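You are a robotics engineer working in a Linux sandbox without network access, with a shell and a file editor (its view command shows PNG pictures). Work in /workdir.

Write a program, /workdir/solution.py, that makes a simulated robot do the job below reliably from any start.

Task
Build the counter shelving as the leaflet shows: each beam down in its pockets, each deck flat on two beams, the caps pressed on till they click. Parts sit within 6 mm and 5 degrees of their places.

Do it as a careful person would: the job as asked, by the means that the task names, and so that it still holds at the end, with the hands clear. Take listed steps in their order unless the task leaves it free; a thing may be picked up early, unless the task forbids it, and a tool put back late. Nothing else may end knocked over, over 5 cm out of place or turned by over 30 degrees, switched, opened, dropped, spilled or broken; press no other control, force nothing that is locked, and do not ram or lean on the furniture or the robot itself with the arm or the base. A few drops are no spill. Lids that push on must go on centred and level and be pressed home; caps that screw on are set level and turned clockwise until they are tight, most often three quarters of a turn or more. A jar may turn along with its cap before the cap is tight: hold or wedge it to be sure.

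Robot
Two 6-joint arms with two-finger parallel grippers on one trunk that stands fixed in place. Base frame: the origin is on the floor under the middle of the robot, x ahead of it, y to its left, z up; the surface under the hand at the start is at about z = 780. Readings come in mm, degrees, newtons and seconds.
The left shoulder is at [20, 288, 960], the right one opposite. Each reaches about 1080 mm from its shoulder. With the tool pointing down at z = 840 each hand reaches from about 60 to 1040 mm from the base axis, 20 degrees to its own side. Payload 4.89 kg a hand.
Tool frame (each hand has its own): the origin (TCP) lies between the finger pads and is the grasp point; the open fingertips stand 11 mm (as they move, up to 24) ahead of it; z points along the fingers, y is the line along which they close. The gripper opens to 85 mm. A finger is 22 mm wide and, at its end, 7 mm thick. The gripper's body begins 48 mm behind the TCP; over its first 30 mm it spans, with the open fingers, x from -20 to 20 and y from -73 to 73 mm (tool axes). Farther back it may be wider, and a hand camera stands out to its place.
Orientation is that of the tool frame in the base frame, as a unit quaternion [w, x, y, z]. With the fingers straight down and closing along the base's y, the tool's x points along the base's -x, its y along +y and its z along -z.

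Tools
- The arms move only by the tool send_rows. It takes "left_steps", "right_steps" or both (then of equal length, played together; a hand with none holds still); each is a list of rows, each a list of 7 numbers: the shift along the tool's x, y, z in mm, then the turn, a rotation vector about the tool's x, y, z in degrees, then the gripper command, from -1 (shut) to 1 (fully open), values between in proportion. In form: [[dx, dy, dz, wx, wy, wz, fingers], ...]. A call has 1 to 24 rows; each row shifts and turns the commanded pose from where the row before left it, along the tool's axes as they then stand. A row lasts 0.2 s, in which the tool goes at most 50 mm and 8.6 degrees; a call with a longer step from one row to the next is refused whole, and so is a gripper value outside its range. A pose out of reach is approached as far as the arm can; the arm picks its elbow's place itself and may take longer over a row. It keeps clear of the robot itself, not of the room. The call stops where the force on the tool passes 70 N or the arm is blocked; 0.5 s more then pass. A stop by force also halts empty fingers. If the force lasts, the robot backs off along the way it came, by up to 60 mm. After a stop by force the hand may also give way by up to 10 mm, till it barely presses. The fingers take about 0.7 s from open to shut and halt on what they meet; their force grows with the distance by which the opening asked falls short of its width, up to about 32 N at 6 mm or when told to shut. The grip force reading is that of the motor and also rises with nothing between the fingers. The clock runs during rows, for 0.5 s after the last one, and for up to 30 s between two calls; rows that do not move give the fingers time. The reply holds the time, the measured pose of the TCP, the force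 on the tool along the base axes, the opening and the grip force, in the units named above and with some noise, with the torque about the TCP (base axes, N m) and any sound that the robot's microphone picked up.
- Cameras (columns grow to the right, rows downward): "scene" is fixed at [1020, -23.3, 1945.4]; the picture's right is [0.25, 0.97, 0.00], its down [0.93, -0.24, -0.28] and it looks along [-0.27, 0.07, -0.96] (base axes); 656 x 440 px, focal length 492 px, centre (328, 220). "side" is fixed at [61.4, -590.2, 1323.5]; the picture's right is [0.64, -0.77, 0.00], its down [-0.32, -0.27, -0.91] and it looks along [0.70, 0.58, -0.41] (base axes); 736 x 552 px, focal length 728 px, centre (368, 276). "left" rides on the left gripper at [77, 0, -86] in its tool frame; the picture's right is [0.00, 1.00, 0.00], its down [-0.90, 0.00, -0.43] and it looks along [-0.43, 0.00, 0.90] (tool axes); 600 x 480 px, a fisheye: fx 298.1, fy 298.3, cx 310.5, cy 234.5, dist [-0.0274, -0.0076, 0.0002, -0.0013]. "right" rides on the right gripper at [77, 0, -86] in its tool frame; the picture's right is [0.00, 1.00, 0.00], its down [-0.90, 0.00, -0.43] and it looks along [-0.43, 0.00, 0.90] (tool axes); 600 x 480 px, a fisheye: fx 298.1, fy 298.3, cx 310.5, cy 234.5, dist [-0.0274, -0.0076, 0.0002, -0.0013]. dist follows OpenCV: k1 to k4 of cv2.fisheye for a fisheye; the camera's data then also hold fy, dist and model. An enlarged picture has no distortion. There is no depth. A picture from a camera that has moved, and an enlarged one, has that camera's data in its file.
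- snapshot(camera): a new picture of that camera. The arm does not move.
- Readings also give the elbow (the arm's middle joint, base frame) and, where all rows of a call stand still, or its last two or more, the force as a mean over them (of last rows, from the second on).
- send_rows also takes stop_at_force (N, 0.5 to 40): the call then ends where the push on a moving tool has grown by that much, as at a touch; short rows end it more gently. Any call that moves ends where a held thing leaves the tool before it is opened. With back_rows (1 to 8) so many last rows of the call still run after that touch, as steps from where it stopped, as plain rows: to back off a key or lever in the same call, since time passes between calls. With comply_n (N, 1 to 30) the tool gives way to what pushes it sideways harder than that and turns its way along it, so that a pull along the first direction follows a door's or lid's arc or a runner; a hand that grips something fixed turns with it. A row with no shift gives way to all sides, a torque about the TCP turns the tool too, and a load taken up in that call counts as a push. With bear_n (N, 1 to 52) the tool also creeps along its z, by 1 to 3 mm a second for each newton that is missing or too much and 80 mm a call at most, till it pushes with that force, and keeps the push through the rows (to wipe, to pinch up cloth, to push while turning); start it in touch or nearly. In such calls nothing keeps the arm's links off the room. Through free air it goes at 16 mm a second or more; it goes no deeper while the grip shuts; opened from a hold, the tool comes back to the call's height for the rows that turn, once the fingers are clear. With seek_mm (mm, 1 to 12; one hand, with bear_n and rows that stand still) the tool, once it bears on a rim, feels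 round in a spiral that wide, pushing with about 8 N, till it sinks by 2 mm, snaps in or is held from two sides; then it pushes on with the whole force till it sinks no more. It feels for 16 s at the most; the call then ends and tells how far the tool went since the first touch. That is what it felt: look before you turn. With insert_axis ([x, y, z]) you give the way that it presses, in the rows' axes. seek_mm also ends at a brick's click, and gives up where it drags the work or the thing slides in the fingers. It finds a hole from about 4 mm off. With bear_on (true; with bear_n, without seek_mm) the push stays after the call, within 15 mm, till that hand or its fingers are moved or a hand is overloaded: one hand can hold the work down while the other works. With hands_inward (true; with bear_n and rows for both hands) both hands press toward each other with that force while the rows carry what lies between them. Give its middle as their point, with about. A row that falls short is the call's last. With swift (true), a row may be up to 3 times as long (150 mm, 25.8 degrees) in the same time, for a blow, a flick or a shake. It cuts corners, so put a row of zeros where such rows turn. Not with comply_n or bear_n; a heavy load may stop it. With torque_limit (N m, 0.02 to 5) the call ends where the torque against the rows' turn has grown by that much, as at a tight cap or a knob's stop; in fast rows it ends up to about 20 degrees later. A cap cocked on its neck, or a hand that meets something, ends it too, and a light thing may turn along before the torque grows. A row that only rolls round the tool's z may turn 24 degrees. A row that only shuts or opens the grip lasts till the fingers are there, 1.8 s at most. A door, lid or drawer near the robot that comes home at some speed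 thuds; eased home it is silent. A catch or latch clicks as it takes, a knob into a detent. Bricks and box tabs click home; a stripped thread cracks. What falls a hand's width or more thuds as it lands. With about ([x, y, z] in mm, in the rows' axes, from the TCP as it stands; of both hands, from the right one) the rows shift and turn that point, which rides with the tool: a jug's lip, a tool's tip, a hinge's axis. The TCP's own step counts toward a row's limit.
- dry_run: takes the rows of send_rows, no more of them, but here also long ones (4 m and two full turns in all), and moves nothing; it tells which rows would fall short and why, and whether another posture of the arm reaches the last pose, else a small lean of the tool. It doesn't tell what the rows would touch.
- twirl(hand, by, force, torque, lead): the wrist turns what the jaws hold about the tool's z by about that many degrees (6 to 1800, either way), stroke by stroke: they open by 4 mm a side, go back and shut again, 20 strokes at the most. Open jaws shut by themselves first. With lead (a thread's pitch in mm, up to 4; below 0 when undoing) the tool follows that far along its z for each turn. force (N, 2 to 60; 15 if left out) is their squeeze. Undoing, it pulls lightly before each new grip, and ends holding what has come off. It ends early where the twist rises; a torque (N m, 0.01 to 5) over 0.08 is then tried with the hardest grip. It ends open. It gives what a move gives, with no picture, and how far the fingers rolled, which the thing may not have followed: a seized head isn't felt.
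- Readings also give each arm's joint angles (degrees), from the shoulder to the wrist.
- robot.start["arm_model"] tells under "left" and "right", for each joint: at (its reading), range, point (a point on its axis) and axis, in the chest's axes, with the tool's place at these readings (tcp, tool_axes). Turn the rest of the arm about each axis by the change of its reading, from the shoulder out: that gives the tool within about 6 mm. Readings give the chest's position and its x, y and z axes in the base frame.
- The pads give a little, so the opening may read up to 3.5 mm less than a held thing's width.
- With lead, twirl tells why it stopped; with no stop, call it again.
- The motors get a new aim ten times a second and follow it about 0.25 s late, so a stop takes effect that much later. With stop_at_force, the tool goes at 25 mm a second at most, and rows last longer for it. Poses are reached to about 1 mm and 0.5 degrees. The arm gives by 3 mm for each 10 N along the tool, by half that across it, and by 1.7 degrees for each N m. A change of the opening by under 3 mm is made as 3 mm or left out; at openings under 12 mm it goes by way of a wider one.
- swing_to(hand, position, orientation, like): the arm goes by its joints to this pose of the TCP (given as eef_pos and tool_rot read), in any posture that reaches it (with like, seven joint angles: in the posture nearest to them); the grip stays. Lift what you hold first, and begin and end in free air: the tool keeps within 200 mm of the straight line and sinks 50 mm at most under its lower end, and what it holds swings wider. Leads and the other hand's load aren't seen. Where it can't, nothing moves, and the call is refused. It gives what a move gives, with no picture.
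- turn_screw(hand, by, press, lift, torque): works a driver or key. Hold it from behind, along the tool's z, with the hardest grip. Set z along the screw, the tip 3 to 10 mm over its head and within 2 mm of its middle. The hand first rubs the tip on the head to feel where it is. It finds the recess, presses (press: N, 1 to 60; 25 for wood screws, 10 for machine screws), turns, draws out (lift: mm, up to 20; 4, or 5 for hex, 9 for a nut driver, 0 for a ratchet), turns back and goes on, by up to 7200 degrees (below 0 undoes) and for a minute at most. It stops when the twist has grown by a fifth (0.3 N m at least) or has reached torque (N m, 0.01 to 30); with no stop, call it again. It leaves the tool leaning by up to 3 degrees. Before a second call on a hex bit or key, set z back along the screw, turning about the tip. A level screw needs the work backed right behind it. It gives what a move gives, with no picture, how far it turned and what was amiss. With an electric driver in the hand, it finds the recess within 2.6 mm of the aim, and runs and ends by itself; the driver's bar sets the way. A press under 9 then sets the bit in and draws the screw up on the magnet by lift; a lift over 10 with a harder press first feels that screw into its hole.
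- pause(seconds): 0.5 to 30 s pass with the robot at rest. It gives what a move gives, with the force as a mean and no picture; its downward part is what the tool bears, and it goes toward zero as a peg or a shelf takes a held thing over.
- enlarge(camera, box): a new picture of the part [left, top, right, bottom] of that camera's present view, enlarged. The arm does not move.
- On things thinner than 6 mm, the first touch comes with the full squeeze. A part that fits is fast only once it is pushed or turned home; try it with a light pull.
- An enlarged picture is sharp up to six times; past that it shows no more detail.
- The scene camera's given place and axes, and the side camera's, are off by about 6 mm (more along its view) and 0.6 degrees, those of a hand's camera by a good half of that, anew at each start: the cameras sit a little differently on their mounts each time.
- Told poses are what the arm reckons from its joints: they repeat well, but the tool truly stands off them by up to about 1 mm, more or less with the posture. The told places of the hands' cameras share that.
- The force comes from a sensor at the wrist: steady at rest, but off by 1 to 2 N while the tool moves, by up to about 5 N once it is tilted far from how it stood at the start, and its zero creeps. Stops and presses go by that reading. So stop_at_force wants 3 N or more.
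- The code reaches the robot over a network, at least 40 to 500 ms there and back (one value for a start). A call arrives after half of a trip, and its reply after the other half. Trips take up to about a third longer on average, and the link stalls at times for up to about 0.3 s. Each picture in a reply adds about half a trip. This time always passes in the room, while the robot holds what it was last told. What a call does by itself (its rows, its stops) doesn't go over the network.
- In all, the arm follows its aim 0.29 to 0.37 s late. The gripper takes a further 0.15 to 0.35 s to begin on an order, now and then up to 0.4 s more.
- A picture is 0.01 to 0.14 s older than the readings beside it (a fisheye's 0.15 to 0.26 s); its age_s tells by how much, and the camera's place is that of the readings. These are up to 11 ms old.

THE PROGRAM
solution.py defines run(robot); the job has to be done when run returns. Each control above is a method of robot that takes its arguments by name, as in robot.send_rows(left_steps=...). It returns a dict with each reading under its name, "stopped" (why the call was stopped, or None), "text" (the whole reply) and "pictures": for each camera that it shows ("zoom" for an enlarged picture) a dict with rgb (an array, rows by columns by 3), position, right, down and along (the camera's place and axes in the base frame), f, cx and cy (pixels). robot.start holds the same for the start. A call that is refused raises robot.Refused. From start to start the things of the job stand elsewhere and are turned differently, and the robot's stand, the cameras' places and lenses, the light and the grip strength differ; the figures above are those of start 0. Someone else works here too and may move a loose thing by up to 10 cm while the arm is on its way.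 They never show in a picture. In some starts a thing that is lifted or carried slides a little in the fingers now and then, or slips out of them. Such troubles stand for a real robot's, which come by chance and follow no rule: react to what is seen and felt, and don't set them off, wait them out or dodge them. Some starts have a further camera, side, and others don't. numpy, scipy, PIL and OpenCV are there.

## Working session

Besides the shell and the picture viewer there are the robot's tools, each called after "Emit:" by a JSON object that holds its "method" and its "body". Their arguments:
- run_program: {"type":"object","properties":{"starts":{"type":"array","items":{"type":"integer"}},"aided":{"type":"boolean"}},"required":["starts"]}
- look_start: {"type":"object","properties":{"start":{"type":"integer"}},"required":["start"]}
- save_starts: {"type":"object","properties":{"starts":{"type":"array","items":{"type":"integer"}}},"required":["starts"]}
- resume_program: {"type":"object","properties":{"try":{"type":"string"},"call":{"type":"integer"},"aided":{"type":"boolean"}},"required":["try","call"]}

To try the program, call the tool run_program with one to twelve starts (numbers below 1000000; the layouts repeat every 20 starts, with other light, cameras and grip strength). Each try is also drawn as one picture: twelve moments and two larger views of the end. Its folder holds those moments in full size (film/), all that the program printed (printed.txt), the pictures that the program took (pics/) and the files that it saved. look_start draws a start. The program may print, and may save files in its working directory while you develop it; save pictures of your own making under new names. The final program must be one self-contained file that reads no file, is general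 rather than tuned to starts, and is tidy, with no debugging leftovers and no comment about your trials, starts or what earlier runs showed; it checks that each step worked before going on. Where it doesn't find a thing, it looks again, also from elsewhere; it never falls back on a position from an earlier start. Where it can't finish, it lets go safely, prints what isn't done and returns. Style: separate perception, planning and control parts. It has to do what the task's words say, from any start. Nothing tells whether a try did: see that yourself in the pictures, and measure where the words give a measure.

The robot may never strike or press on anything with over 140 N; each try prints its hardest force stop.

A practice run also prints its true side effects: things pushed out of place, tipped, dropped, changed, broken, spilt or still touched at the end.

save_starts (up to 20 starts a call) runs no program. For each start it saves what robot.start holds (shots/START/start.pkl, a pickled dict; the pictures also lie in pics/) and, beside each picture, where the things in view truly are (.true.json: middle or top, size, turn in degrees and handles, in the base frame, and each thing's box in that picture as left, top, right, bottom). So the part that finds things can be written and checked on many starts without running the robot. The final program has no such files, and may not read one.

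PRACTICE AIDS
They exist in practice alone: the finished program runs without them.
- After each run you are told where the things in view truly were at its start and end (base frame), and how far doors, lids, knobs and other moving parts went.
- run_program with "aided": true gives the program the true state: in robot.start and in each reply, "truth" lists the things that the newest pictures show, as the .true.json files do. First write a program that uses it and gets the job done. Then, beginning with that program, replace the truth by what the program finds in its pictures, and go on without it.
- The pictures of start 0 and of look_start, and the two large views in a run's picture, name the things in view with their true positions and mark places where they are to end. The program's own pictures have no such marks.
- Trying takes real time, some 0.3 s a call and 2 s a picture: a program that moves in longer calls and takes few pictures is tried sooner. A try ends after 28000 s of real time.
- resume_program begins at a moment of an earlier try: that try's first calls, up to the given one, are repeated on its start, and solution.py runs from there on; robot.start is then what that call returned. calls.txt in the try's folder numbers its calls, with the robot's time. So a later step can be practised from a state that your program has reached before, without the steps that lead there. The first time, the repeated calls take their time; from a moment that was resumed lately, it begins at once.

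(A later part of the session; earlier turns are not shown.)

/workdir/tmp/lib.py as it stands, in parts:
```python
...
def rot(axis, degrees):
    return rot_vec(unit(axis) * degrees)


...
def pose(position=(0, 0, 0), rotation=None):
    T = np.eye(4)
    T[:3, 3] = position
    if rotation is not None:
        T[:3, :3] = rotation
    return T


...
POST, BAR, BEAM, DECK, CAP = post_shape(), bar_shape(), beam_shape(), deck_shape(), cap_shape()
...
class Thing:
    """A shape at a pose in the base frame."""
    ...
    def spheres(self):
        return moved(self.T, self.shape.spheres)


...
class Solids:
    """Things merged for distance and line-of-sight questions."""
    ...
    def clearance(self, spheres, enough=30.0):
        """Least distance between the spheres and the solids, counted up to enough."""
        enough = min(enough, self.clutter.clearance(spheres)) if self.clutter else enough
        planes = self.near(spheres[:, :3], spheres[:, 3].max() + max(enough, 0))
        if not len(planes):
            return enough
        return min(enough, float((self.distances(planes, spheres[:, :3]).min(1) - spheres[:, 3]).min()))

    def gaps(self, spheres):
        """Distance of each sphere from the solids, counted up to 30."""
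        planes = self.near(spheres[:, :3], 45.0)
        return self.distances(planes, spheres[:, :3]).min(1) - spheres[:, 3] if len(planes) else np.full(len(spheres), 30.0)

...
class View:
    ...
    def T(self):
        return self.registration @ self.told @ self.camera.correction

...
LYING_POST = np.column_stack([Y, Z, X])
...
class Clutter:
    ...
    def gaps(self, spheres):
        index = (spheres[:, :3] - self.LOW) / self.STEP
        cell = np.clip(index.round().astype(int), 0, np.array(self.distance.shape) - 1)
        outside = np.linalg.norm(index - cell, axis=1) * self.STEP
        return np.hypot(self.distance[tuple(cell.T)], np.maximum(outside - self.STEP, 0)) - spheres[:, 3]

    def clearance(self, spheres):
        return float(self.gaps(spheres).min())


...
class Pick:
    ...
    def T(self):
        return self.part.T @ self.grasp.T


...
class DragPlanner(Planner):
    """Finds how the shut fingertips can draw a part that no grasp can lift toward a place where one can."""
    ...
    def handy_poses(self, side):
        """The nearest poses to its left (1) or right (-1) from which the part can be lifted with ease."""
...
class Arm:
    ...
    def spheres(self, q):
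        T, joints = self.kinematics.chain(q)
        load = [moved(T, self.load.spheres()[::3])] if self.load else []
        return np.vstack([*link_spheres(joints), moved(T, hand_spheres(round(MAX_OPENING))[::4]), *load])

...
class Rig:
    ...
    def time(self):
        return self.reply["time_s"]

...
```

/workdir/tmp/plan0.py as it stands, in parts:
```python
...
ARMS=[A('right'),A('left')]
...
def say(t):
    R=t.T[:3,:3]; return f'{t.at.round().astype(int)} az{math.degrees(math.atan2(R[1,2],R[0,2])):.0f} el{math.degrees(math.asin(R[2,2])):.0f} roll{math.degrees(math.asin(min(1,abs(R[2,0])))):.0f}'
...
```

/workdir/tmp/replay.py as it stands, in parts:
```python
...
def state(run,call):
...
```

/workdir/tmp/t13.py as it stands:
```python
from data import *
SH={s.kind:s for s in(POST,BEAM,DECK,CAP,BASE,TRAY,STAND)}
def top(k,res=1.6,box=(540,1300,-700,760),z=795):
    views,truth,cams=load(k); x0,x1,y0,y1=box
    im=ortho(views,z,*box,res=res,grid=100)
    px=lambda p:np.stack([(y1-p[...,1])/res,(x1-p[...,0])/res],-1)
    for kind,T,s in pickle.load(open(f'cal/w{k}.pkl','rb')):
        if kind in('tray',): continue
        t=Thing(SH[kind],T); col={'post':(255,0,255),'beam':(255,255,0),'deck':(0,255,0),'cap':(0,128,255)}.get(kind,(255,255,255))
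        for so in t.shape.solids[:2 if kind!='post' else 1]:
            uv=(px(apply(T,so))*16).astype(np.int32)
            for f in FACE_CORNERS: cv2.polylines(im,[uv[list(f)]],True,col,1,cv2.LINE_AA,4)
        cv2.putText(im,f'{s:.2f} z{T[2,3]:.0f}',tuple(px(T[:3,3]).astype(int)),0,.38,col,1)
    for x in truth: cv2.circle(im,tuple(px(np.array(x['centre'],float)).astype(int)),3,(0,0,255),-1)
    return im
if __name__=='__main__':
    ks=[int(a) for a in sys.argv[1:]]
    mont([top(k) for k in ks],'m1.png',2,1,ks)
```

```bash
cd /workdir; cat src/h_shifts.py
```

```text
# ---------------------------------------------------------------- planning: drawing a part within reach

PRESS_SPOTS = {POST: [z * Z for z in both(0, 25, 50, 75, 95, 112)], BEAM: [x * X for x in both(0, 35, 70)], CAP: [0 * Z], DECK: []}
PUSH_SPOTS = {POST: [z * Z for z in both(0, 38, 75, 113)], BEAM: [x * X for x in both(0, 70)], CAP: [0 * Z],
              DECK: [(0, y, 20) for y in both(0, 24)] + [(x, y, 2) for x in both(0, 55) for y in both(28)]}
POCKET_SPOTS = [(x, 0, z + LEVEL_PITCH * k) for x in both(17) for z in (-62, -50) for k in range(3)]
END_SPOTS = [(x, 0, z) for x in both(5) for z in both(118)]
GYRATION = {POST: 110.0, BEAM: 80.0, DECK: 70.0, CAP: 12.0}
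FINGERTIP_CORNERS = np.vstack([box(11, 6.6, (fingertip(0),) * 2), box(7.5, 12.5, (fingertip(0) - 6,) * 2)])
DRAG_STEP = 15.0


class Drag:
    """A way to move a part along with the hand's tip, pressed on its top or set against its side."""

    def __init__(self, arm, part, tools, end, pressed, goals):
        self.arm, self.part, self.tools, self.end, self.pressed, self.goals, self.cost = arm, part, tools, end, pressed, goals, 0.0


def trailed(part, contact, step, count):
    """Yields the poses of a part that is drawn along by one point, step by step."""
    T, local = part.T, apply(inv(part.T), contact)
    for _ in range(count):
        point = apply(T, local)
        lever = (point - T[:3, 3]) * (1, 1, 0)
        turn = math.degrees(np.cross(lever, step)[2] / (GYRATION[part.shape] ** 2 + lever @ lever))
        T = pose(point + step, rot(Z, turn)) @ pose(-point) @ T
        yield T


class DragPlanner(Planner):
    """Finds how the shut fingertips can draw a part that no grasp can lift toward a place where one can."""

    tips, presses = FINGERTIP_CORNERS, True

    def marks(self, T):
        corners = self.part.shape.solids[0]
        return apply(T, corners[[0, 7]])[:, :2].ravel()

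    def goals(self, poses):
        """The marks of poses, and a toll for lying far out."""
        return np.array([self.marks(T) for T in poses]), np.array([0.8 * max(T[0, 3] - 960, 0) for T in poses])

    def remaining(self, T, goals):
        marks, tolls = goals
        return np.sort(np.linalg.norm(marks - self.marks(T), axis=1) / math.sqrt(2) + tolls)[:4].mean()

    def blocked(self, obstacles):
        """A test of whether the part, moved to another pose, runs into the obstacles or comes close to the clutter."""
        spheres, clutter = self.part.shape.spheres[::1 + len(self.part.shape.spheres) // 90], self.scene.clutter
        start = moved(self.part.T, spheres)
        slope = np.ptp(np.sort(apply(self.part.T, self.part.shape.solids[0])[:, 2])[:4])
        rise = (slope > 3) * min(slope, MAT_THICKNESS) * Z
        least, berth = np.minimum(obstacles.gaps(start), 0) - 3, np.minimum(clutter.gaps(start), 25) - 5
        return lambda T: (obstacles.gaps(moved(shifted(T, rise), spheres)) < least).any() or (clutter.gaps(moved(T, spheres)) < berth).any()

    def handy_poses(self, side):
        """The nearest poses to its left (1) or right (-1) from which the part can be lifted with ease."""
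        part, blocked = self.part, self.blocked(self.fixed)
        grasps = [g for g in grasps_of(part.shape) if (part.T @ g.T)[2, 2] < -0.5 and g.firm(part)]
        grasps = sorted(grasps, key=lambda g: g.cost)[:90]
        poses = [pose(part.at + shift * (1, side, 1), rot(Z, yaw) @ part.T[:3, :3])
                 for shift in sheet((-320, 160), (0, 440), 40) for yaw in range(-120, 121, 20)]
        poses.sort(key=lambda T: self.remaining(part.T, self.goals([T])))

        def handy(T):
            shares = np.linspace(1, 0, 2 + int(gap(part.T, T)[0] / 10), endpoint=False)
            if blocked(T) or blocked(shifted(T, 45 * Z)) or any(blocked(blend(part.T, T, t)) for t in (0.5, 0.25, *shares)):
                return False
            if self.fixed.clearance(Thing(part.shape, T).spheres() + (0, 0, 5, 0), 3) < 2:
                return False
            there = self.supposing(T)
            easy = (pick for pick in there.reachable(grasps) if pick.cost - pick.grasp.cost < 3 and self.hand_room(shifted(pick.T, 40 * Z), pick.opening) > 9)
            return any(there.complete(pick) and len(pick.lifts) < 3 for pick in itertools.islice(easy, 3))

        return list(itertools.islice(filter(handy, poses[:1200]), 12))

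    def contacts(self, fine):
        """The points of the part's surface that it may be taken by, each with the way into the surface."""
        part, found = self.part, {}
        level = [sign * unit(axis * (1, 1, 0)) for axis in part.T[:3, :3].T if abs(axis[2]) < 0.5 for sign in (1, -1)]
        down = [-Z] * self.presses
        rays = [*itertools.product(PRESS_SPOTS[part.shape], down), *itertools.product(PUSH_SPOTS[part.shape], level)]
        if fine and part.shape is POST:
            lengthwise = [way for way in level if abs(way @ part.T[:3, 2]) > 0.7]
            rays += [*itertools.product(POCKET_SPOTS + END_SPOTS, down), *itertools.product(POCKET_SPOTS, lengthwise)]
        for spot, way in rays:
            outside = apply(part.T, spot) - 35 * way
            depth = Solids([part]).entry(outside, way[None])[0]
            if depth < 35:
                found[tuple(np.round(np.r_[(outside + depth * way) / 8, way]))] = outside + depth * way, way
        return list(found.values())

    def attitudes(self, bearing, way, fine):
        """Ways to hold the tool for a contact that lies at this bearing from the shoulder, each with its cost."""
        choices = (range(-100, 101, 5), (13, 18, 23, 28, 35, 44, 55), both(0, 25, 50, 70, 90)) if fine else \
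            (range(-90, 91, 15), (18, 27, 38, 52, 70), both(15, 45, 75))
        for swing, pitch, roll in itertools.product(*choices):
            yield 0.1 * (abs(roll) + abs(pitch - 45)), rot(Z, bearing + swing) @ rot(Y, pitch + 90) @ rot(Z, roll + 180)

    def touches(self, arm, contact, way, fine):
        """Tool poses that set the tip on a point of the surface, each with its cost and the pose just before it."""
        outward, own, pressed, hand = contact - arm.shoulder, Solids([self.part]), way[2] < 0, self.hand(0)
        front = hand[spatial.distance.cdist(hand[:, :3], self.tips).min(1) < 62]
        for cost, R in self.attitudes(math.degrees(math.atan2(outward[1], outward[0])), way, fine):
            tips = self.tips @ R.T
            T = before = pose(contact - tips[tips[:, 2].argmin()] - 3.0 * (not pressed) * Z, R)
            if arm.kinematics.posture(T) is None or self.hand_room(shifted(T, -20 * way), 0) < -15:
                continue
            if not pressed:
                backs = np.arange(0, 50, 4.0)
                gaps = own.gaps((moved(T, front) - backs[:, None, None] * np.r_[way, 0]).reshape(-1, 4)).reshape(len(backs), -1).min(1)
                T, before = (shifted(T, -backs[np.argmax(gaps > least)] * way) for least in (-1.0, 4.0))
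            q = arm.kinematics.posture(before)
            room = -1 if q is None or q[2] < 10 else self.hand_room(before, 0)
            if room > 2 and own.clearance(moved(before, hand), 5) > (-1.5 if pressed else 3.5) and self.space(arm, 0).arm_room(q) > 4:
                yield cost + 2 * room_cost(room) + comfort_cost(q, arm.kinematics) + self.scene.failure_cost(before), arm, before, T

    def ploughing(self):
        """What it costs to move the part from one pose to the next, for shoving other parts, above all away from the arms."""
        others = Solids([other for other in self.scene.loose if other is not self.part])
        spheres = self.part.shape.spheres[::1 + len(self.part.shape.spheres) // 90]
        least = np.minimum(others.gaps(moved(self.part.T, spheres)), 4) - 2
        outward = unit(min(((self.part.at - arm.shoulder) * (1, 1, 0) for arm in self.arms), key=np.linalg.norm))

        def toll(before, after):
            shoving = spheres[others.gaps(moved(after, spheres)) < least, :3]
            return 6 + 4 * max(((apply(after, shoving) - apply(before, shoving)) @ outward).max(), 0) if len(shoving) else 0
        return toll

    def strokes(self, contact, way, goals):
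        """Straight draws of one point that bring the part nearer to the goals: the cost, step, count and end pose."""
        blocked, ploughing, start = self.blocked(self.fixed), self.ploughing(), self.remaining(self.part.T, goals)
        for bearing in range(0, 360, 15):
            step, toll, best, before = DRAG_STEP * rot(Z, bearing) @ X, 0.0, 5.0, self.part.T
            lever = (contact - self.part.at) @ unit(step)
            for count, T in enumerate(trailed(self.part, contact, step, 14), 1):
                gain = start - self.remaining(T, goals)
                glancing = not way[2] and angle_between(T[:3, :3] @ self.part.T[:3, :3].T @ way, step) > 33
                if gain < best - 25 or glancing or blocked(T):
                    break
                toll, before = toll + ploughing(before, T) + 0.01 * max(-lever, 0), T
                if gain - toll > best:
                    best = gain - toll
                    yield 0.7 * start - best * (0.75 if way[2] else 1), step, count, T

    def unwedging(self):
        """For a post that is pinched between the tray's holders: the pick that pulls it free lengthwise, with its cost."""
        part, fittings = self.part, Solids([Thing(FITTINGS, self.scene.tray.T)])

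        def room(shift):
            return fittings.clearance(moved(shifted(part.T, shift), part.shape.spheres))

        if part.shape is not POST or abs(part.T[2, 2]) > 0.3 or not -4 < max(room(d * part.T[:3, 0] + 3 * Z) for d in range(-4, 5)) < 0.3:
            return None
        pulls = (sign * far * unit(part.T[:3, 2] * (1, 1, 0)) for far in range(6, 60, 2) for sign in (1, -1))
        pull = next((pull for pull in pulls if room(pull) > 4), None)
        for pick in self.picks(grasps_of(POST)) if pull is not None else ():
            self.complete(pick)
            if pick.back is not None and self.passable(self.space(pick.arm, pick.opening), [pick.T, shifted(pick.T, pull)], pick.opening, 1):
                pick.pull, pick.lifts = pull, []
                return pick.cost + 45, pick
        return None

    def new_goals(self):
        return [self.goals(poses) for poses in map(self.handy_poses, (1, -1)) if poses]

    def drag(self, fine=False, mover=None):
        """The draw that gains most, with its cost, or None. It keeps to the goals of the last one while that gains."""
        mover, earlier = mover or self, self.scene.drag_goals.get(self.part)
        return earlier and mover.drag_toward([earlier], fine) or mover.drag_toward(self.new_goals, fine)

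    def drag_toward(self, choices, fine):
        options = []
        for contact, way in self.contacts(fine) if choices else ():
            strokes = [(cost, goals, *rest) for goals in choices for cost, *rest in self.strokes(contact, way, goals)]
            touches = sorted((touch for arm in self.arms if strokes for touch in self.touches(arm, contact, way, fine)), key=lambda touch: touch[0])
            options += [(0.6 * awkward + cost, way[2] < 0, *touch, *stroke)
                        for cost, *stroke in strokes for awkward, *touch in touches[:4] + touches[4::1 + len(touches) // 8]]
        for cost, pressed, arm, before, T, goals, step, count, end in sorted(options, key=lambda option: option[0]):
            # At the limit of reach, what is pushed farther off can't be fetched back.
            if fine and not pressed and step @ (T[:3, 3] - arm.shoulder) > 0 and self.remaining(end, goals) > 60:
                continue
            tools = [before] + [shifted(T, k * step) for k in range(1, count + 1)]
            q = arm.kinematics.posture(tools[-1])
            if q is not None and q[2] > 10 and self.hand_room(tools[-1], 0) > 2 \
                    and self.passable(self.space(arm, 0), [shifted(before, 12 * Z), before, tools[-1], shifted(tools[-1], 12 * Z)], 0, 2):
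                return cost, Drag(arm, self.part, tools, end, pressed, goals)
        return None


class HookPlanner(DragPlanner):
    """Finds how the far end of a held beam can draw a part that lies beyond the fingertips."""

    presses = False

    def __init__(self, scene, part, arm, held):
        super().__init__(scene, part, [arm])
        end = math.copysign(1, held[:3, 0] @ held[:3, 3])
        self.length, self.tips = end * held[:3, 0], apply(held, block((98.5 * end,) * 2, (-1.5, 1.5), (-11, 8)))
        self.spheres = np.vstack([hand_spheres(8), moved(held, BEAM.spheres)])

    def hand(self, opening):
        return self.spheres

    def attitudes(self, bearing, way, fine):
        """A beam that slopes too little rides over the part, and one pushed edgewise swings in the fingers."""
        for swing, pitch, roll in itertools.product(range(-105, 106, 15), (22, 36, 50, 70), range(0, 360, 30)):
            R = rot(Z, bearing + swing) @ rot(Y, pitch + 90) @ rot(Z, roll) @ axes_zy(self.length, Y).T
            along = R @ self.length
            if angle_between(along, -way) > 35:
                yield 25 * abs(unit(np.cross(along, way)) @ R[:, 1]) + 15 * max(-along @ way, 0), R


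HOOK_GRASPS = [grasp for end in (1, -1) for grasp in pinches(Y, 8, [-Z], [72 * end * X], [8], [end * tilt for tilt in (15, 38, 58)])]


# ---------------------------------------------------------------- planning: the next move

def next_move(scene, arms, parts):
    """What is best done next with one of these parts: a pick to build it in or to lay it elsewhere, or a drag; or None."""
    planners = [DragPlanner(scene, part, arms) for part in parts]

    def direct(planner):
        # Beams that lie on their side suit only some of the slots, so they are used when they can be.
        plan = planner.direct(grasps_of(planner.part.shape))
        return plan and (plan[0] - 30 * (planner.part.shape is BEAM and planner.part.T[2, 2] < 0.7), plan[1])

    def removal(planner):
        shape = planner.part.shape
        plan = planner.removal(grasps_of(shape)) or planner.removal(skew_grasps_of(shape))
        return plan and (plan[0] + 45, plan[1])

    def drag(planner):
        plan = planner.drag()
        return plan and (90 + 0.01 * plan[0], plan[1])

    pulls = {planner: planner.unwedging() for planner in planners}
    planners = [planner for planner in planners if not pulls[planner]]
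    cost, move = min(filter(None, pulls.values()), key=lambda plan: plan[0], default=(np.inf, None))
    for kind, least in ((direct, 0), (removal, 50), (drag, 95)):
        if cost > least:
            cost, move = min([(cost, move), *filter(None, map(kind, planners))], key=lambda plan: plan[0])
    if move:
        move.cost = cost
    return move


def hook_pick(scene, arms, part):
    """The best pick of a beam by its end with which the part can then be drawn nearer, or None."""
    planner, drags, best = DragPlanner(scene, part, arms), {}, (np.inf, None)
    for fetcher in (Planner(scene, beam, arms) for beam in scene.loose if beam.shape is BEAM):
        for pick in fetcher.picks(HOOK_GRASPS):
            hold = pick.arm, *np.round(pick.grasp.held[:3, 3])
            if hold not in drags:
                drags[hold] = planner.drag(True, HookPlanner(scene, part, pick.arm, pick.grasp.held))
            if drags[hold] and drags[hold][0] + pick.cost < best[0] and fetcher.complete(pick):
                best = drags[hold][0] + pick.cost, pick
    return best[1]


def in_the_way(scene, parts):
    """The other loose parts that lie close to these."""
    wanted = Solids(parts)
    return [other for other in scene.loose if other not in parts and wanted.clearance(other.spheres()) < 25]


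def fingertip_press(scene, arms, point):
    """The arm and the tool pose that best set the shut fingertips on a point from above, or None."""
    options = []
    for arm, yaw in itertools.product(arms, range(0, 360, 30)):
        T = pose(point + fingertip(0) * Z, rot(Z, yaw) @ rot(Y, 180))
        q, above = arm.kinematics.posture(T), arm.kinematics.posture(shifted(T, 9 * Z))
        if q is not None and above is not None and Space(arm.kinematics, scene.solids(), arm.parked_other, 0).room(above) > 5:
            options.append((comfort_cost(q, arm.kinematics) + 0.01 * sweep(arm.resting, q) + scene.failure_cost(T), arm, T))
    return min(options, key=lambda option: option[0])[1:] if options else None


def tray_hold(scene, arm, point, way):
    """The tool pose with which a hand best holds the tray down against a pull on a point, or None."""
    spots = [spot for spot in apply(scene.tray.T, sheet((-40, 260), (-420, 420), 20)) if scene.level_under(spot) == TABLE_Z + MAT_THICKNESS]
    spots.sort(key=lambda spot: np.linalg.norm(np.cross(spot - point, unit(way))) + 0.1 * math.dist(spot, point))
    return next((press[1] for press in (fingertip_press(scene, [arm], spot) for spot in spots) if press), None)
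```

```bash
cd /workdir; cat src/p_job.py; grep -n "c14[0-9]\|c15[0-9] " runs/042_start159/log.txt | cut -c1-220 | head -60; ls runs/042_start159/*.pkl | grep state; cat tmp/replay.py
```

```text
# ---------------------------------------------------------------- the job

MOST_MOVES, MOST_SEARCHES, MOST_DRAGS, MOST_HOOKINGS = 40, 3, 7, 4


class Job:
    """Works through the leaflet. Each move is chosen from the scene as it then is, so that a failed one is made good."""

    def __init__(self, rig):
        self.rig, self.arms = rig, list(rig.arms.values())
        self.lookout = Lookout(rig)
        self.handler = Handler(rig, self.lookout)
        self.inspected, self.far_part = [], None
        self.insertions = self.searches = self.drags = 0

    @property
    def scene(self):
        return self.lookout.scene

    def build(self):
        """Makes moves till the shelving is done, or till they no longer lead anywhere."""
        moves, built = 0, 0
        while moves < MOST_MOVES and self.searches <= MOST_SEARCHES and self.undone():
            try:
                self.move()
            except Trouble as trouble:
                log("TROUBLE", trouble)
                self.inspected = []
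            moves += 1
            if self.scene and len(self.scene.built) > built:
                built = len(self.scene.built)
                moves = self.searches = self.drags = 0
            checkpoint(self)

    def undone(self):
        slots = [slot for step in leaflet() for slot in step]
        return [slot for slot in slots if not self.scene or slot not in self.scene.built or slot in self.scene.unclicked]

    def move(self):
        if not self.scene:
            self.searches += 1
            return self.lookout.survey()
        if self.rig.shaken:
            self.searches += 1
            return self.lookout.look_over()
        if not self.scene.open_slots():
            return self.finish_cap(self.scene.unclicked[0])
        arm = next((arm for arm in self.arms if arm.load), None)
        try:
            if not arm:
                return self.fetch(self.scene.open_slots()[0].shape)
            return self.hook(arm) if self.far_part else self.deliver(arm)
        except Lost as lost:
            log("LOST", lost.place)
            self.lookout.search_near(lost.place)
            raise

    def fetch(self, shape):
        """Takes a part of this shape, or does what brings one nearer to being taken."""
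        self.far_part = None
        self.lookout.catch_up(shape)
        parts = [part for part in self.scene.loose if part.shape is shape]
        move = next_move(self.scene, self.arms, parts) or next_move(self.scene, self.arms, in_the_way(self.scene, parts))
        if move and move.part not in self.inspected:
            if not self.lookout.inspect(move.part, move.arm):
                return
            self.inspected.append(move.part)
            again = next_move(self.scene, self.arms, [move.part])
            if type(again) is not type(move) or again.cost > move.cost + 15:
                return
            move = again
        if not move:
            self.try_harder(shape, parts)
        elif isinstance(move, Pick) or self.drags < MOST_DRAGS or not self.take_hook(move.part):
            self.carry_out(move)

    def try_harder(self, shape, parts):
        """Where no plain move is in sight: looks closely at the known parts, stretches for them, then looks for others."""
        part = next((part for part in parts if part not in self.inspected), None)
        if part:
            self.inspected.append(part)
            return self.lookout.inspect(part, min(self.arms, key=lambda arm: np.linalg.norm(arm.shoulder - part.at)))
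        for part in parts:
            plan = self.drags < MOST_DRAGS and DragPlanner(self.scene, part, self.arms).drag(True)
            if plan:
                self.drags += 1
                return self.carry_out(plan[1])
        if not any(map(self.take_hook, parts)):
            self.searches += 1
            self.scene.failures.clear()
            self.lookout.search(shape)

    def carry_out(self, move):
        part, before = move.part, move.part.T
        self.inspected, self.insertions = [], 0
        log("MOVE", type(move).__name__, part.shape.kind, before, move.arm.side, move.cost, *([move.grasp.T] if isinstance(move, Pick) else [move.end, move.pressed, move.tools[0][:3, 3]]))
        passed = [Thing(part.shape, blend(before, move.end, t)) for t in np.linspace(0, 1, 8) if isinstance(move, Drag)]
        self.rig.stirred += [other.at for other in in_the_way(self.scene, [part, *passed]) if other.shape is POST]
        try:
            if isinstance(move, Pick):
                return self.handler.take(move)
            self.drags += 1
            part.T = self.handler.drag(move)
        except Trouble:
            self.rig.stirred.append(before[:3, 3])
            raise
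        if self.lookout.inspect(part, move.arm, before):
            self.inspected.append(part)

    def take_hook(self, part):
        """Sets about taking a beam with which to draw a part nearer. Tells whether there is a way."""
        self.drags, pick = 0, hook_pick(self.scene, self.arms, part)
        log("HOOK PICK", pick and pick.grasp.held)
        if pick and self.lookout.inspect(pick.part, pick.arm):
            planner = Planner(self.scene, pick.part, [pick.arm])
            for again in filter(planner.complete, planner.picks([pick.grasp])):
                self.far_part = part
                self.carry_out(again)
        return bool(pick)

    def hook(self, arm):
        """Draws the far part nearer with the held beam, till it can be lifted or the beam helps no more."""
        planner = DragPlanner(self.scene, self.far_part, self.arms)
        wanted = self.far_part in self.scene.loose and self.drags < MOST_HOOKINGS and not planner.removal(grasps_of(planner.part.shape))
        if self.drags:
            self.lookout.find_load(arm)
        plan = wanted and planner.drag(True, HookPlanner(self.scene, self.far_part, arm, arm.load.T))
        if plan:
            return self.carry_out(plan[1])
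        self.far_part, self.drags = None, 0

    def deliver(self, arm):
        """Builds the held part in if that is due and the grasp allows it, and else lays it down."""
        planner, grasp = Planner(self.scene, arm.held(), self.arms), held_grasp(arm)
        due = self.scene.open_slots()[0].shape is arm.load.shape and self.insertions < 2
        placing = due and planner.insertion(arm, grasp)
        if placing:
            self.insertions += 1
            log("INSERT", placing.slot, placing.cost)
            return self.handler.insert(arm, placing)
        placing = planner.staging(arm, grasp)
        if not placing:
            raise Trouble(f"there is no place to lay a {arm.load.shape.kind} down")
        log("STAGE", placing.poses[-1])
        return self.handler.put_down(arm, placing)

    def finish_cap(self, slot):
        self.searches += 1
        if self.handler.press_home(slot):
            self.scene.unclicked.remove(slot)
            self.searches = 0

    def wind_up(self):
        """Lays down what is still held, and takes both hands clear."""
        for arm in self.arms:
            with contextlib.suppress(Trouble):
                if arm.load:
                    self.insertions = math.inf
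                    self.deliver(arm)
            with contextlib.suppress(Trouble):
                arm.park(self.lookout.solids())


def run(robot):
    job = Job(Rig(robot))
    job.build()
    job.wind_up()
    undone = job.undone()
    print("Not done: " + ", ".join(map(str, undone)) if undone else "The shelving is built.")
87:c146 p56 t369 inspect post [975.6 15.6 787.5] [0.62 0.65 0.63] [[2.44 0.67] [6.39 0.84] [6.75 0.90]]
88:c146 p56 t369 CHECKPOINT built 3 real 660 cpu 129 MB 652
89:c146 p56 t369 HOOK PICK None
runs/042_start159/state_c109.pkl
runs/042_start159/state_c139.pkl
runs/042_start159/state_c146.pkl
runs/042_start159/state_c181.pkl
runs/042_start159/state_c217.pkl
runs/042_start159/state_c253.pkl
runs/042_start159/state_c289.pkl
runs/042_start159/state_c45.pkl
runs/042_start159/state_c74.pkl
from plan0 import *
import lib
def state(run,call):
    cs=sorted(int(f.split('_c')[-1][:-4]) for f in glob.glob(f'/workdir/runs/{run}/state_c*.pkl'))
    c=max(x for x in cs if x<=call)
    f=f'/workdir/runs/{run}/state_c{c}.pkl'
    sc=restore(None,f)
    d=f'/workdir/runs/{run}/pics/000_'
    if not os.path.exists(d+'left.json'): d=sorted(glob.glob('/workdir/runs/*_'+run.split('_')[1]+'/pics/000_left.json'))[-1][:-9]
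    cams={n:Camera(pic(d+n+'.png')) for n in('right','left')}
    for n,(c,t) in pickle.load(open(f,'rb'))['cams'].items():
        if n in cams: cams[n].correction,cams[n].table_tone=c,t
    return sc,cams
def views_of(run,cams,ns):
    fs=sorted(glob.glob(f'/workdir/runs/{run}/pics/*_zoom.png'),key=lambda f:int(os.path.basename(f).split('_')[0]))
    out=[]
    for n in ns:
        name,opening,Ts,ws,*more=pickle.load(open(f'/workdir/runs/{run}/v{n:03d}.pkl','rb'))
        v=View(pic(fs[n-1]),cams[name],[Thing(hand_shape(max(round(w),0)),T) for T,w in zip(Ts,ws)],opening); v.more=more[0] if more else None
        out.append(v)
    return out
def scene_at(run,call,view):
    sc=state(run,call)[0]; d=view.more
    th=[t and Thing(SHAPES[t[0]],t[1]) for t in d['things']]
    s=Scene(*th[:3]); s.loose=th[3:]; s.clutter=sc.clutter
    s.built={Slot(SHAPES[k],i,j,l):Thing(SHAPES[k],T) for (k,i,j,l),T in d['built']}
    return s,[Thing(SHAPES[k],T) for k,T in d['held']]
```

```bash
cd /workdir; cat src/h_plans.py
```

```text
# ---------------------------------------------------------------- planning: the scene and the places of the parts

TABLE = Shape("table", [block((BENCH_EDGE, 900), (-1300, 1300), (-400, -MAT_THICKNESS))])
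TRUNK = Shape("trunk", [block((-200, 150), (-600, 600), (0, 830))])
ACROSS = rot(Z, 90)
LONGEST_LEVER = 70.0
COUNTS = {POST: 4, BEAM: 6, DECK: 3, CAP: 4}


class Scene:
    """What is known of the bench: the fixtures, the loose parts and the parts already built in."""

    def __init__(self, tray, stand, base):
        self.tray, self.stand, self.base = tray, stand, base
        self.table = Thing(TABLE, pose((*tray.at[:2], TABLE_Z + MAT_THICKNESS), tray.T[:3, :3]))
        self.loose, self.built, self.clutter = [], {}, None
        self.failures, self.unclicked, self.drag_goals = [], [], {}

    def things(self, *without):
        every = [self.tray, self.stand, self.base, *self.loose, *self.built.values()]
        return [thing for thing in every if thing and not any(thing is other for other in without)]

    def solids(self, *without):
        return Solids([self.table, Thing(TRUNK, np.eye(4)), *self.things(*without)], self.clutter)

    def open_slots(self, *shapes):
        """The empty slots of the leaflet's first unfinished step, or of the first that takes one of these shapes."""
        steps = ([slot for slot in step if slot not in self.built and slot.shape in (shapes or COUNTS)] for step in leaflet())
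        return next(filter(None, steps), [])

    def failure_cost(self, T):
        """Grows with each time that the hand has failed near this pose."""
        return sum(25 for distance, angle in (gap(T, F) for F in self.failures) if distance < 18 and angle < 22)

    def level_under(self, points):
        """Height of the mat or the table under points, or None if they aren't all well within one of them."""
        around = padded(points, 6) * (1, 1, 0) + (TABLE_Z + 4) * Z
        on_mat = Solids.distances(Thing(MATS, self.tray.T).planes(), around).min(1) <= 0
        if apply(inv(self.table.T), around)[:, 0].min() < BENCH_EDGE + 20 or on_mat.any() != on_mat.all():
            return None
        return TABLE_Z + MAT_THICKNESS * on_mat.all()

    def floats(self, part, *without):
        """Whether nothing that is known would bear a part in this pose."""
        return self.solids(*without).clearance(part.spheres() - (0, 0, 4, 0), 1) > -0.5

    def shelving(self):
        return [self.base, *self.built.values()]

    def move_tray(self, T):
        change = T @ inv(self.tray.T)
        for thing in [self.tray, *(part for part in self.loose if self.level_under(part.at) != TABLE_Z)]:
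            thing.T = change @ thing.T

    def move_shelving(self, T):
        change = T @ inv(self.base.T)
        for thing in self.shelving():
            thing.T = change @ thing.T

    def posts_of(self, slot):
        """The standing posts that carry what goes into a slot, by their own slots."""
        return {other: post for other, post in self.built.items() if other.shape is POST and slot.shape is not POST
                and slot.i in (0, other.i) and slot.j in (0, other.j)}

    def seat(self, slot):
        """The pose of a slot, with the lean that its posts have."""
        local, posts = slot.local, self.posts_of(slot)
        if posts:
            up = (slot.local[2, 3] - POST_LENGTH / 2) * Z
            leans = np.array([apply(inv(self.base.T) @ post.T, up) - apply(other.local, up) for other, post in posts.items()])
            skew = 0.0 if slot.j else -np.mean(leans[:, 0] * [other.j for other in posts]) / SOCKET_Y
            local = pose(local[:3, 3] + leans.mean(0), rot(Z, math.degrees(skew)) @ local[:3, :3])
        return self.base.T @ local


class Slot:
    """The place of one part in the shelving. i tells front (-1) or rear (1), j right (-1) or left (1)."""

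    def __init__(self, shape, i=0, j=0, level=0):
        self.shape, self.i, self.j, self.level = shape, i, j, level
        floor = POCKET_FLOOR + level * LEVEL_PITCH
        height = {POST: POST_LENGTH / 2, BEAM: floor + BEAM_HEIGHT / 2, DECK: floor + BEAM_HEIGHT,
                  CAP: POST_LENGTH + CAP_ROOF - CAP_HEIGHT / 2}[shape]
        self.local = pose((i * SOCKET_X, j * SOCKET_Y, height), ACROSS)

    def __eq__(self, other):
        return str(self) == str(other)

    def __hash__(self):
        return hash(str(self))

    def __str__(self):
        words = [("front", "", "rear")[self.i + 1], ("right", "", "left")[self.j + 1], self.shape.kind]
        return " ".join(word for word in words if word) + (f" of level {self.level + 1}" if self.shape in (BEAM, DECK) else "")

    def routes(self):
        """Ways in, as shifts from the seat in the base plate's axes: from free air, over a hover, to the seat."""
        top = POST_LENGTH + 35 - self.local[2, 3]
        if self.shape is POST:
            return [[75 * Z, 41 * Z, 0 * Z]]
        if self.shape is DECK:
            return [[top * Z, 16 * Z, 0 * Z]]
        if self.shape is CAP:
            return [[65 * Z, 24 * Z, 0 * Z]]
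        inward, over = -self.i * X, 26 * Z
        return [[36 * inward + max(top, 50) * Z, 36 * inward + over, 15 * inward + over, over, 0 * Z],
                [-70 * inward + over, -15 * inward + over, over, 0 * Z]]


def leaflet():
    """The steps in the leaflet's order; the slots of one step may be filled in any order."""
    corners = [(1, 1), (1, -1), (-1, 1), (-1, -1)]
    steps = [[Slot(POST, i, j) for i, j in corners]]
    for level in range(3):
        steps += [[Slot(BEAM, i, 0, level) for i in (1, -1)], [Slot(DECK, 0, 0, level)]]
    return steps + [[Slot(CAP, i, j) for i, j in corners]]


# ---------------------------------------------------------------- planning: grasps

class Grasp:
    """A tool pose in a part's frame. A skew grasp turns the part as the fingers shut, to end as held."""

    def __init__(self, T, width, cost, spot, held=None, opening=None):
        self.T, self.width, self.cost, self.spot = T, width, cost, spot
        self.held = inv(T) if held is None else held
        self.opening = opening or width + 16

    def firm(self, part):
        """Whether the fingers can hold the part against its weight without letting it swing."""
        return part.shape is not POST or np.linalg.norm(part.T[:2, :3] @ self.spot) < LONGEST_LEVER

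    def skewed(self, axis, degrees):
        about = pose(self.spot) @ pose(rotation=rot(axis, degrees)) @ pose(-self.spot)
        opening = self.opening + 24 * math.tan(math.radians(abs(degrees)))
        return Grasp(about @ self.T, self.width, self.cost + 10 + abs(degrees), self.spot, self.held, opening)


def held_grasp(arm):
    """The grasp that a hand has on its load, as last seen."""
    return Grasp(inv(arm.load.T), round(arm.width + 1), 0.0, None)


def pinches(closing, width, approaches, spots, bites, tilts, cost=0.0):
    """Grasps whose pads reach a bite (mm) beyond a spot, for each tilt in the plane of the pads."""
    for approach, spot, bite, tilt, roll in itertools.product(approaches, spots, bites, tilts, (1, -1)):
        z = rot(closing, tilt) @ approach
        tip = spot + (bite - 11 * abs(math.sin(math.radians(tilt)))) * approach
        yield Grasp(pose(tip - fingertip(width) * z, axes_zy(z, roll * closing)), width,
                    cost + 0.6 * (max(bites) - bite) + 0.15 * min(np.linalg.norm(spot), 80) + 0.03 * abs(tilt), spot)


def both(*values):
    return sorted({sign * value for value in values for sign in (1, -1)})


@functools.lru_cache(None)
def grasps_of(shape):
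    if shape is POST:
        spots, tilts = [z * Z for z in (-116, -100, -84, -28, -19, -10, 47, 56, 65, 117)], both(0, 15, 30, 42, 54)
        grasps = [*pinches(X, 20, (Y, -Y), spots, (5, 10), tilts),
                  *pinches(Y, 14, (X, -X), spots + [z * Z for z in (-55, 0, 20, 95)], (3, 9), tilts),
                  *pinches(Y, 14, [-Z], [125 * Z], [30], both(0, 15, 30, 45))]
    elif shape is BEAM:
        spots = [x * X for x in both(0, 12, 24, 45, 70)]
        grasps = [*pinches(Y, 8, [-Z], spots, (1, 7), both(0, 12, 24, 40)),
                  *pinches(Y, 8, [Z], spots, (1, 7), both(0, 24)),
                  *pinches(Z, 22, (Y, -Y), spots, (2.5, 7), both(0, 12, 24), 10)]
    elif shape is DECK:
        grasps = [*pinches(X, 5, [-Z], [(0, y, 17) for y in both(0, 12, 24)], [9], both(0, 10, 20, 32, 45))]
    else:
        tilts = both(0, 15, 30, 45)
        grasps = [*pinches(Y, 20, (Z, -Z), [0 * Z], [5], tilts), *pinches(Y, 20, (X, -X), [0 * Z], (3, 9), tilts),
                  *pinches(X, 26, (Z, -Z), [0 * Z], [5], tilts, 2), *pinches(X, 26, (Y, -Y), [0 * Z], [6], tilts, 2),
                  *pinches(Z, 18, (X, -X, Y, -Y), [0 * Z], [6], tilts, 8)]
    own = Solids([Thing(shape, np.eye(4))])
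    return [g for g in grasps if own.clearance(moved(g.T, hand_spheres(g.width + 4))) > 1.2]


@functools.lru_cache(None)
def skew_grasps_of(shape):
    if shape is not POST:
        return []
    skews = [g.skewed(axis, degrees) for g in grasps_of(shape) for degrees in both(15) if abs(g.spot[2]) < LONGEST_LEVER
             for axis in (Z, np.cross(Z, g.T[:3, 1]))]
    own = Solids([Thing(shape, np.eye(4))])
    return [g for g in skews if own.clearance(moved(g.T, hand_spheres(round(g.opening)))) > 2.5]


SIGHTS = {POST: [(0, 0, -132)], BEAM: [(s * 98, 0, -14) for s in (-1, 1)],
          DECK: [(s * 84, t * 40, -8) for s in (-1, 1) for t in (-1, 1)], CAP: [(0, 0, -22)]}


@functools.lru_cache(None)
def sight_cost(shape, grasp):
    """Nothing if the hand's camera sees where the held part meets its seat."""
    points = apply(grasp.held, SIGHTS[shape])
    local = apply(inv(CAMERA_MOUNT), points)
    off = np.degrees(np.arctan2(np.linalg.norm(local[:, :2] * (0.8, 1), axis=1), local[:, 2]))
    off[Solids([Thing(hand_shape(grasp.width), np.eye(4))]).hide(CAMERA_MOUNT[:3, 3], points)] = 90
    return float(np.clip(2 * (off.min() - 36), 0, 20))


class Pick:
    """A way to take a part: the arm, the grasp, the fingers' opening, and the tool's ways to it and out with it.

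    A part that is wedged isn't lifted, but only pulled free."""

    def __init__(self, arm, part, grasp, opening, cost):
        self.arm, self.part, self.grasp, self.opening, self.cost = arm, part, grasp, opening, cost
        self.back = self.lifts = self.pull = None

    @property
    def T(self):
        return self.part.T @ self.grasp.T


class Placing:
    """A way to put a held part down: the part's poses along the route, and the slot if it has one."""

    def __init__(self, poses, cost, slot=None):
        self.poses, self.cost, self.slot = poses, cost, slot


def comfort_cost(q, kinematics):
    """Grows as a posture nears a joint's end, the stretched elbow or the wrist's dead point."""
    margin = np.minimum(q - kinematics.LOW, kinematics.HIGH - q)
    margin[4] = min(margin[4], q[4] - 14)
    return float(np.maximum(12 - margin, 0).sum())


def room_cost(room):
    return 1.5 * max(7 - room, 0) + 4 * max(2.5 - room, 0) if room > 0.5 else math.inf


RESTING = {POST: [(rot(X, s * 90), 7.0) for s in (1, -1)] + [(rot(Y, s * 90), 22.0) for s in (1, -1)],
           BEAM: [(np.eye(3), 11.0)] + [(rot(X, s * 90), 4.0) for s in (1, -1)], DECK: [(np.eye(3), DECK_CLEAT)],
           CAP: [(np.eye(3), 9.0)] + [(rot(axis, s * 90), height) for axis, height in ((X, 10.0), (Y, 13.0)) for s in (1, -1)]}


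class Planner:
    """Chooses grasps and routes for one part among the other things of the scene."""

    def __init__(self, scene, part, arms):
        self.scene, self.part, self.arms, self.slots = scene, part, arms, scene.open_slots(part.shape)
        self.solids, self.fixed = scene.solids(part), scene.solids(part, *scene.loose)
        self.near = Solids([t for t in scene.things(part) if t is not scene.tray] + [Thing(FITTINGS, scene.tray.T)], scene.clutter)
        self.floor = Solids([scene.table, Thing(MATS, scene.tray.T)])
        self.insertions = {}

    def supposing(self, T):
        """The same planner, were the part to lie at another pose."""
        other = copy.copy(self)
        other.part = Thing(self.part.shape, T)
        return other

    def space(self, arm, opening, load=None):
        return Space(arm.kinematics, self.solids, arm.parked_other, opening, load)

    def hand(self, opening):
        return hand_spheres(round(opening))

    def hand_room(self, T, opening):
        """The hand's clearance, where a finger's width over the table is as good as plenty."""
        hand = moved(T, self.hand(opening))
        low = self.floor.clearance(hand, 10)
        return min(self.near.clearance(hand, 10), 10 if low > 1 else low - 1)

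    def reachable(self, grasps):
        """Yields a pick for each grasp that an arm can reach and shut."""
        for grasp in grasps:
            T = self.part.T @ grasp.T
            if T[2, 2] > 0.1 or T[2, 3] - 100 * T[2, 2] < TABLE_Z + 40 or not grasp.firm(self.part):
                continue
            postures = [(arm, arm.kinematics.posture(T)) for arm in self.arms]
            postures = [(arm, q) for arm, q in postures if q is not None]
            shut = self.hand_room(T, grasp.width) if postures else -1
            if shut > 0.5:
                cost, opening = min((room_cost(min(shut, self.hand_room(T, grasp.opening - less))) + 1.5 * less, grasp.opening - less)
                                    for less in (0, 8))
                cost += grasp.cost + 8 * max(0.6 + T[2, 2], 0) + self.scene.failure_cost(T)
                yield from (Pick(arm, self.part, grasp, opening, cost + comfort_cost(q, arm.kinematics)) for arm, q in postures if cost < 1e3)

    def picks(self, grasps):
        return sorted(self.reachable(grasps), key=lambda pick: pick.cost)

    def complete(self, pick):
        """Finds the way to the grasp and the way out with the part. Tells whether there are such."""
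        if pick.lifts is None:
            space, T = self.space(pick.arm, pick.opening), pick.T
            within = np.eye(3) - np.outer(T[:3, 1], T[:3, 1])
            ways = [unit(within @ side - T[:3, 2]) for side in (0 * Z, Z, 0.6 * T[:3, 0], -0.6 * T[:3, 0])]
            backs = (far * way for far in (70, 35) for way in ways)
            pick.back = next((back for back in backs if self.passable(space, [T, shifted(T, back)], pick.opening, 0.5)), None)
            pick.lifts = [] if pick.back is None else self.way_out(pick, self.solids)
            if pick.back is not None and not pick.lifts:
                pick.lifts, pick.cost = self.way_out(pick, self.fixed), pick.cost + 40
        return bool(pick.lifts)

    def passable(self, space, poses, opening, need):
        """Whether the arm can follow straight lines through tool poses with that much room for the hand."""
        for A, B in zip(poses, poses[1:]):
            postures = space.line(A, B, 12.0)
            if postures is None or min(space.arm_room(q) for q in postures[::3] + postures[-1:]) < 3:
                return False
            if any(self.hand_room(blend(A, B, t), opening) < need for t in np.linspace(0, 1, len(postures))):
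                return False
        return True

    def way_out(self, pick, obstacles):
        """Tool poses that bring the part from where it lies, past the obstacles, into free air."""
        T, grasp = pick.T, pick.grasp
        load = Thing(self.part.shape, grasp.held)
        space, body = self.space(pick.arm, grasp.width, load), moved(T, load.spheres())
        need, clutter = min(obstacles.clearance(body), 0) - 1.0, self.scene.clutter
        berth = np.minimum(clutter.gaps(body), 12) - 4
        if need < -9:
            return []

        @functools.lru_cache(None)
        def clear(a, b):
            shifts = np.linspace((*a, 0), (*b, 0), 2 + int(math.dist(a, b) / 8))[:0:-1]
            return all(obstacles.clearance(body + shift, 5) > need and (clutter.gaps(body + shift) > berth).all() for shift in shifts)

        home = unit((pick.arm.shoulder - T[:3, 3]) * (1, 1, 0))
        along = (T @ grasp.held)[:3, :3] @ LENGTHS.get(self.part.shape, X)
        along = along * np.sign(along @ (T[:3, 3] - (T @ grasp.held)[:3, 3] - 100 * T[:3, 2]))
        routes = [[60 * Z], [15 * Z, 60 * Z + 25 * home], [10 * Z, 50 * Z + 60 * home]]
        for far in (30, 70, 120, 180, 250):
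            for way in (along, home, -Y, Y, unit(home - Y), unit(home + Y)):
                routes += [[up * Z, up * Z + far * way, 60 * Z + far * way + 20 * home] for up in (4, 18, 45)]
        for route in routes:
            poses, corners = [shifted(T, shift) for shift in route], [(0, 0, 0), *map(tuple, route)]
            if all(map(clear, corners, corners[1:])) and space.load_room(poses[-1], 10) > 8 \
                    and self.passable(space, [T, *poses], grasp.width, 0.3):
                pick.cost += 0.04 * np.linalg.norm(route[-1])
                return poses
        return []

    def placing(self, arm, grasp, poses, cost, slot=None, leeway=0.0):
        """The placing through these poses of the part, if hand and arm have room for it, less a leeway; else None."""
        tools, opening = [P @ inv(grasp.held) for P in poses], grasp.width + 12
        space = self.space(arm, opening)
        q = space.posture(tools[-1])
        room = -1 if q is None else self.hand_room(tools[-1], opening) + leeway
        if room < 1 or not self.passable(space, tools, grasp.width, (2.0 if slot else 0.5) - leeway):
            return None
        if not self.passable(space, [tools[-1], tools[-1] @ pose(-30 * Z)], opening, 1 - leeway):
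            return None
        return Placing(poses, cost + room_cost(room) + comfort_cost(q, arm.kinematics) + self.scene.failure_cost(tools[-1]), slot)

    def insertion(self, arm, grasp):
        """The best way to build the part in with this grasp, or None."""
        if (arm, grasp) not in self.insertions:
            found = []
            for rank, slot in enumerate(self.slots):
                seat = self.scene.seat(slot)
                for symmetry, route in itertools.product(slot.shape.symmetries, slot.routes()):
                    poses = [shifted(seat, self.scene.base.T[:3, :3] @ shift) @ symmetry for shift in route]
                    found.append(self.placing(arm, grasp, poses, 7 * rank + sight_cost(slot.shape, grasp), slot))
            self.insertions[arm, grasp] = min(filter(None, found), key=lambda placing: placing.cost, default=None)
        return self.insertions[arm, grasp]

    def direct(self, grasps, limit=np.inf):
        """The best pick whose grasp also builds the part in, with the cost of both, or None."""
        best = None
        for pick in self.picks(grasps):
            if pick.cost + sight_cost(self.part.shape, pick.grasp) < limit:
                placing = self.insertion(pick.arm, pick.grasp)
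                if placing and pick.cost + placing.cost < limit and self.complete(pick) and pick.cost + placing.cost < limit:
                    best, limit = pick, pick.cost + placing.cost
        return best and (limit, best)

    def free_places(self):
        """The poses in which the part can rest elsewhere: first those with much room around, the nearest first."""
        shape, shelving, found = self.part.shape, Solids(self.scene.shelving()), []
        middle = self.scene.tray.at[1]
        for spot in sheet((560, 940), (middle - 700, middle + 700), 45):
            if self.near.clearance(np.array([[*spot[:2], TABLE_Z + 16, 6.0]])) < 8:
                continue
            for (R, height), yaw in itertools.product(RESTING[shape], range(0, 360, 30)):
                T = pose(spot + height * Z, rot(Z, yaw) @ R)
                level = self.scene.level_under(apply(T, shape.solids[0]))
                if level:
                    body = moved(shifted(T, level * Z), shape.spheres[::3])
                    room = min(self.near.clearance(body, 26), shelving.clearance(body, 78) / 3)
                    if room > 9:
                        found.append((np.linalg.norm((spot - self.part.at)[:2]) - 25 * room + 15 * height, shifted(T, level * Z)))
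        return [T for _, T in sorted(found, key=lambda place: place[0])]

    def put_downs(self, arm, grasp, drop=0.0):
        """Yields ways to lay the part down with this grasp."""
        placings = (self.placing(arm, grasp, [shifted(T, 45 * Z), shifted(T, drop * Z)], 0.0) for T in self.free_places)
        return (placing for placing in placings if placing and placing.cost < 15)

    def staging(self, arm, grasp):
        """The put-down after which the part is best taken again to be built in, or None."""
        best, lowest = None, np.inf
        for count, placing in enumerate(itertools.islice(self.put_downs(arm, grasp), 0, 200, 5)):
            plan = self.supposing(placing.poses[-1]).direct(grasps_of(self.part.shape), min(lowest, 70))
            cost = plan[0] if plan else 100 - 20 * placing.poses[-1][2, 2]
            if cost < lowest:
                best, lowest = placing, cost
            if lowest < 25 + 2 * count:
                break
        return best or next(self.put_downs(arm, grasp, 6.0), None)

    def removal(self, grasps):
        """The best pick after which the part can be laid down elsewhere, with its cost, or None."""
        picks = (pick for pick in self.picks(grasps)[:50] if any(self.put_downs(pick.arm, pick.grasp)) and self.complete(pick))
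        return min(((pick.cost, pick) for pick in itertools.islice(picks, 5)), key=lambda option: option[0], default=None)
```

```bash
cd /workdir/tmp; export OMP_NUM_THREADS=1; cat > w18.py <<'EOF'
from replay import *
import lib
sc,cams=state('042_start159',146)
p=[t for t in sc.loose if t.shape is POST][0]
print(say(p)); print(p.T.round(2)); print('tray',say(sc.tray),'stand',sc.stand and say(sc.stand))
sc2,_=state('030_start119',138); print('tray',say(sc2.tray),'stand',sc2.stand and say(sc2.stand))
print(pose((976,20,787),rot(Z,96)@LYING_POST).round(2))
d=DragPlanner(sc,p,ARMS)
t0=time.time()
for side in (1,-1):
    h=d.handy_poses(side); print(side,len(h),[say(Thing(POST,T)) for T in h[:3]],time.time()-t0)
print('fixed gaps',d.fixed.clearance(p.spheres()),'clutter',sc.clutter.gaps(p.spheres()).min())
print('stand gap',Solids([sc.stand]).clearance(p.spheres()), 'tray',Solids([sc.tray]).clearance(p.spheres()))
EOF
python3 w18.py; cat plan0.py | head -40
```

```text
[976  22 785] az96 el-1 roll0
[[ -1.     0.    -0.1  975.52]
 [ -0.1    0.02   1.    21.53]
 [  0.01   1.    -0.02 785.03]
 [  0.     0.     0.     1.  ]]
tray [658  49 788] az120 el90 roll0 stand [929  52 974] az5 el5 roll85
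tray [657  49 787] az-77 el90 roll0 stand [929  53 973] az5 el5 roll85
[[ -0.99   0.    -0.1  976.  ]
 [ -0.1    0.     0.99  20.  ]
 [  0.     1.     0.   787.  ]
 [  0.     0.     0.     1.  ]]
1 0 [] 0.8777608871459961
-1 0 [] 1.2815096378326416
fixed gaps -3.8267205933834703 clutter 134.0
stand gap 1.5243174207826842 tray 30.0
from data import *
from t13 import SH
START=pickle.load(open('/workdir/shots/0/start.pkl','rb'))
class A:
    def __init__(s,side):
        s.side=side; s.kinematics=Kinematics(side,START); s.shoulder=s.kinematics.base*s.kinematics.flip
    def parked(s):
        T=pose((400,-450*s.kinematics.flip[1],1150),np.diag([-1.,1,-1])); q=next(q for q in s.kinematics.inverse(T) if q[4]>14)
        return np.vstack([*link_spheres(s.kinematics.chain(q)[1]),moved(T,hand_spheres(85))[::4]])
ARMS=[A('right'),A('left')]
ARMS[0].parked_other,ARMS[1].parked_other=ARMS[1].parked(),ARMS[0].parked()
def scene_of(k):
    f=f'cal/c{k}.pkl'
    W=[Thing(SH[a],T,s) for a,T,s in pickle.load(open(f'cal/w{k}.pkl','rb'))]
    W=[t for t in W if t.at[0]>560]
    if not os.path.exists(f):
        views,truth,cams=load(k); learn_table_tone(views); pickle.dump((Clutter(views,W,W[1]),truth),open(f,'wb'))
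    sc=Scene(W[1],W[0],W[2]); sc.loose=W[3:]; sc.clutter,truth=pickle.load(open(f,'rb'))
    for x in truth:
        if 'ving post' in x['name'] and min(np.linalg.norm(t.at-x['centre']) for t in sc.loose)>20:
            sc.loose.append(Thing(POST,pose(x['centre'],rot(Z,x['yaw']+90)@LYING_POST)))
    sc.clutter.taken=sc.clutter.distance<0; sc.clutter.leave_out(sc.things())
    return sc
def say(t):
    R=t.T[:3,:3]; return f'{t.at.round().astype(int)} az{math.degrees(math.atan2(R[1,2],R[0,2])):.0f} el{math.degrees(math.asin(R[2,2])):.0f} roll{math.degrees(math.asin(min(1,abs(R[2,0])))):.0f}'
def job(k):
    sc=scene_of(k); msg=f'== {k} stand pitch {turn_of(sc.stand.T[:3,:3])[1]:.0f} y{sc.stand.at[1]:.0f}\n'; slots=leaflet()[0]
    while slots:
        opts=[]; t0=time.time()
        for p in [t for t in sc.loose if t.shape is POST]:
            pl=Planner(sc,p); d=pl.direct(pl.picks(ARMS,grasps_of(POST)),slots)
            if d: opts.append(d)
        if not opts: break
        pick,pc=min(opts,key=lambda d:d[0].cost+d[1].cost); g=pick.grasp
        msg+=f'  {say(pick.part)} {pick.arm.side} w{g.width} z{g.spot[2]:.0f} tilt{math.degrees(math.asin(-g.T[2,2])):.0f} -> {pc.slot} cost {pick.cost:.0f}+{pc.cost:.0f} lifts{len(pick.lifts)} {time.time()-t0:.0f}s\n'
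        sc.loose.remove(pick.part); slots.remove(pc.slot); sc.built[pc.slot]=Thing(POST,pc.poses[-1])
    for p in [t for t in sc.loose if t.shape is POST]:
        t0=time.time(); pl=Planner(sc,p); a=pl.picks(ARMS,grasps_of(POST)); b=pl.picks(ARMS,skew_grasps_of(POST))
        msg+=f'  LEFT {say(p)} picks {len(a)} ok {sum(pl.complete(x) for x in a[:8])} skew {len(b)} ok {sum(pl.complete(x) for x in b[:8])} {time.time()-t0:.0f}s\n'
    return msg
```

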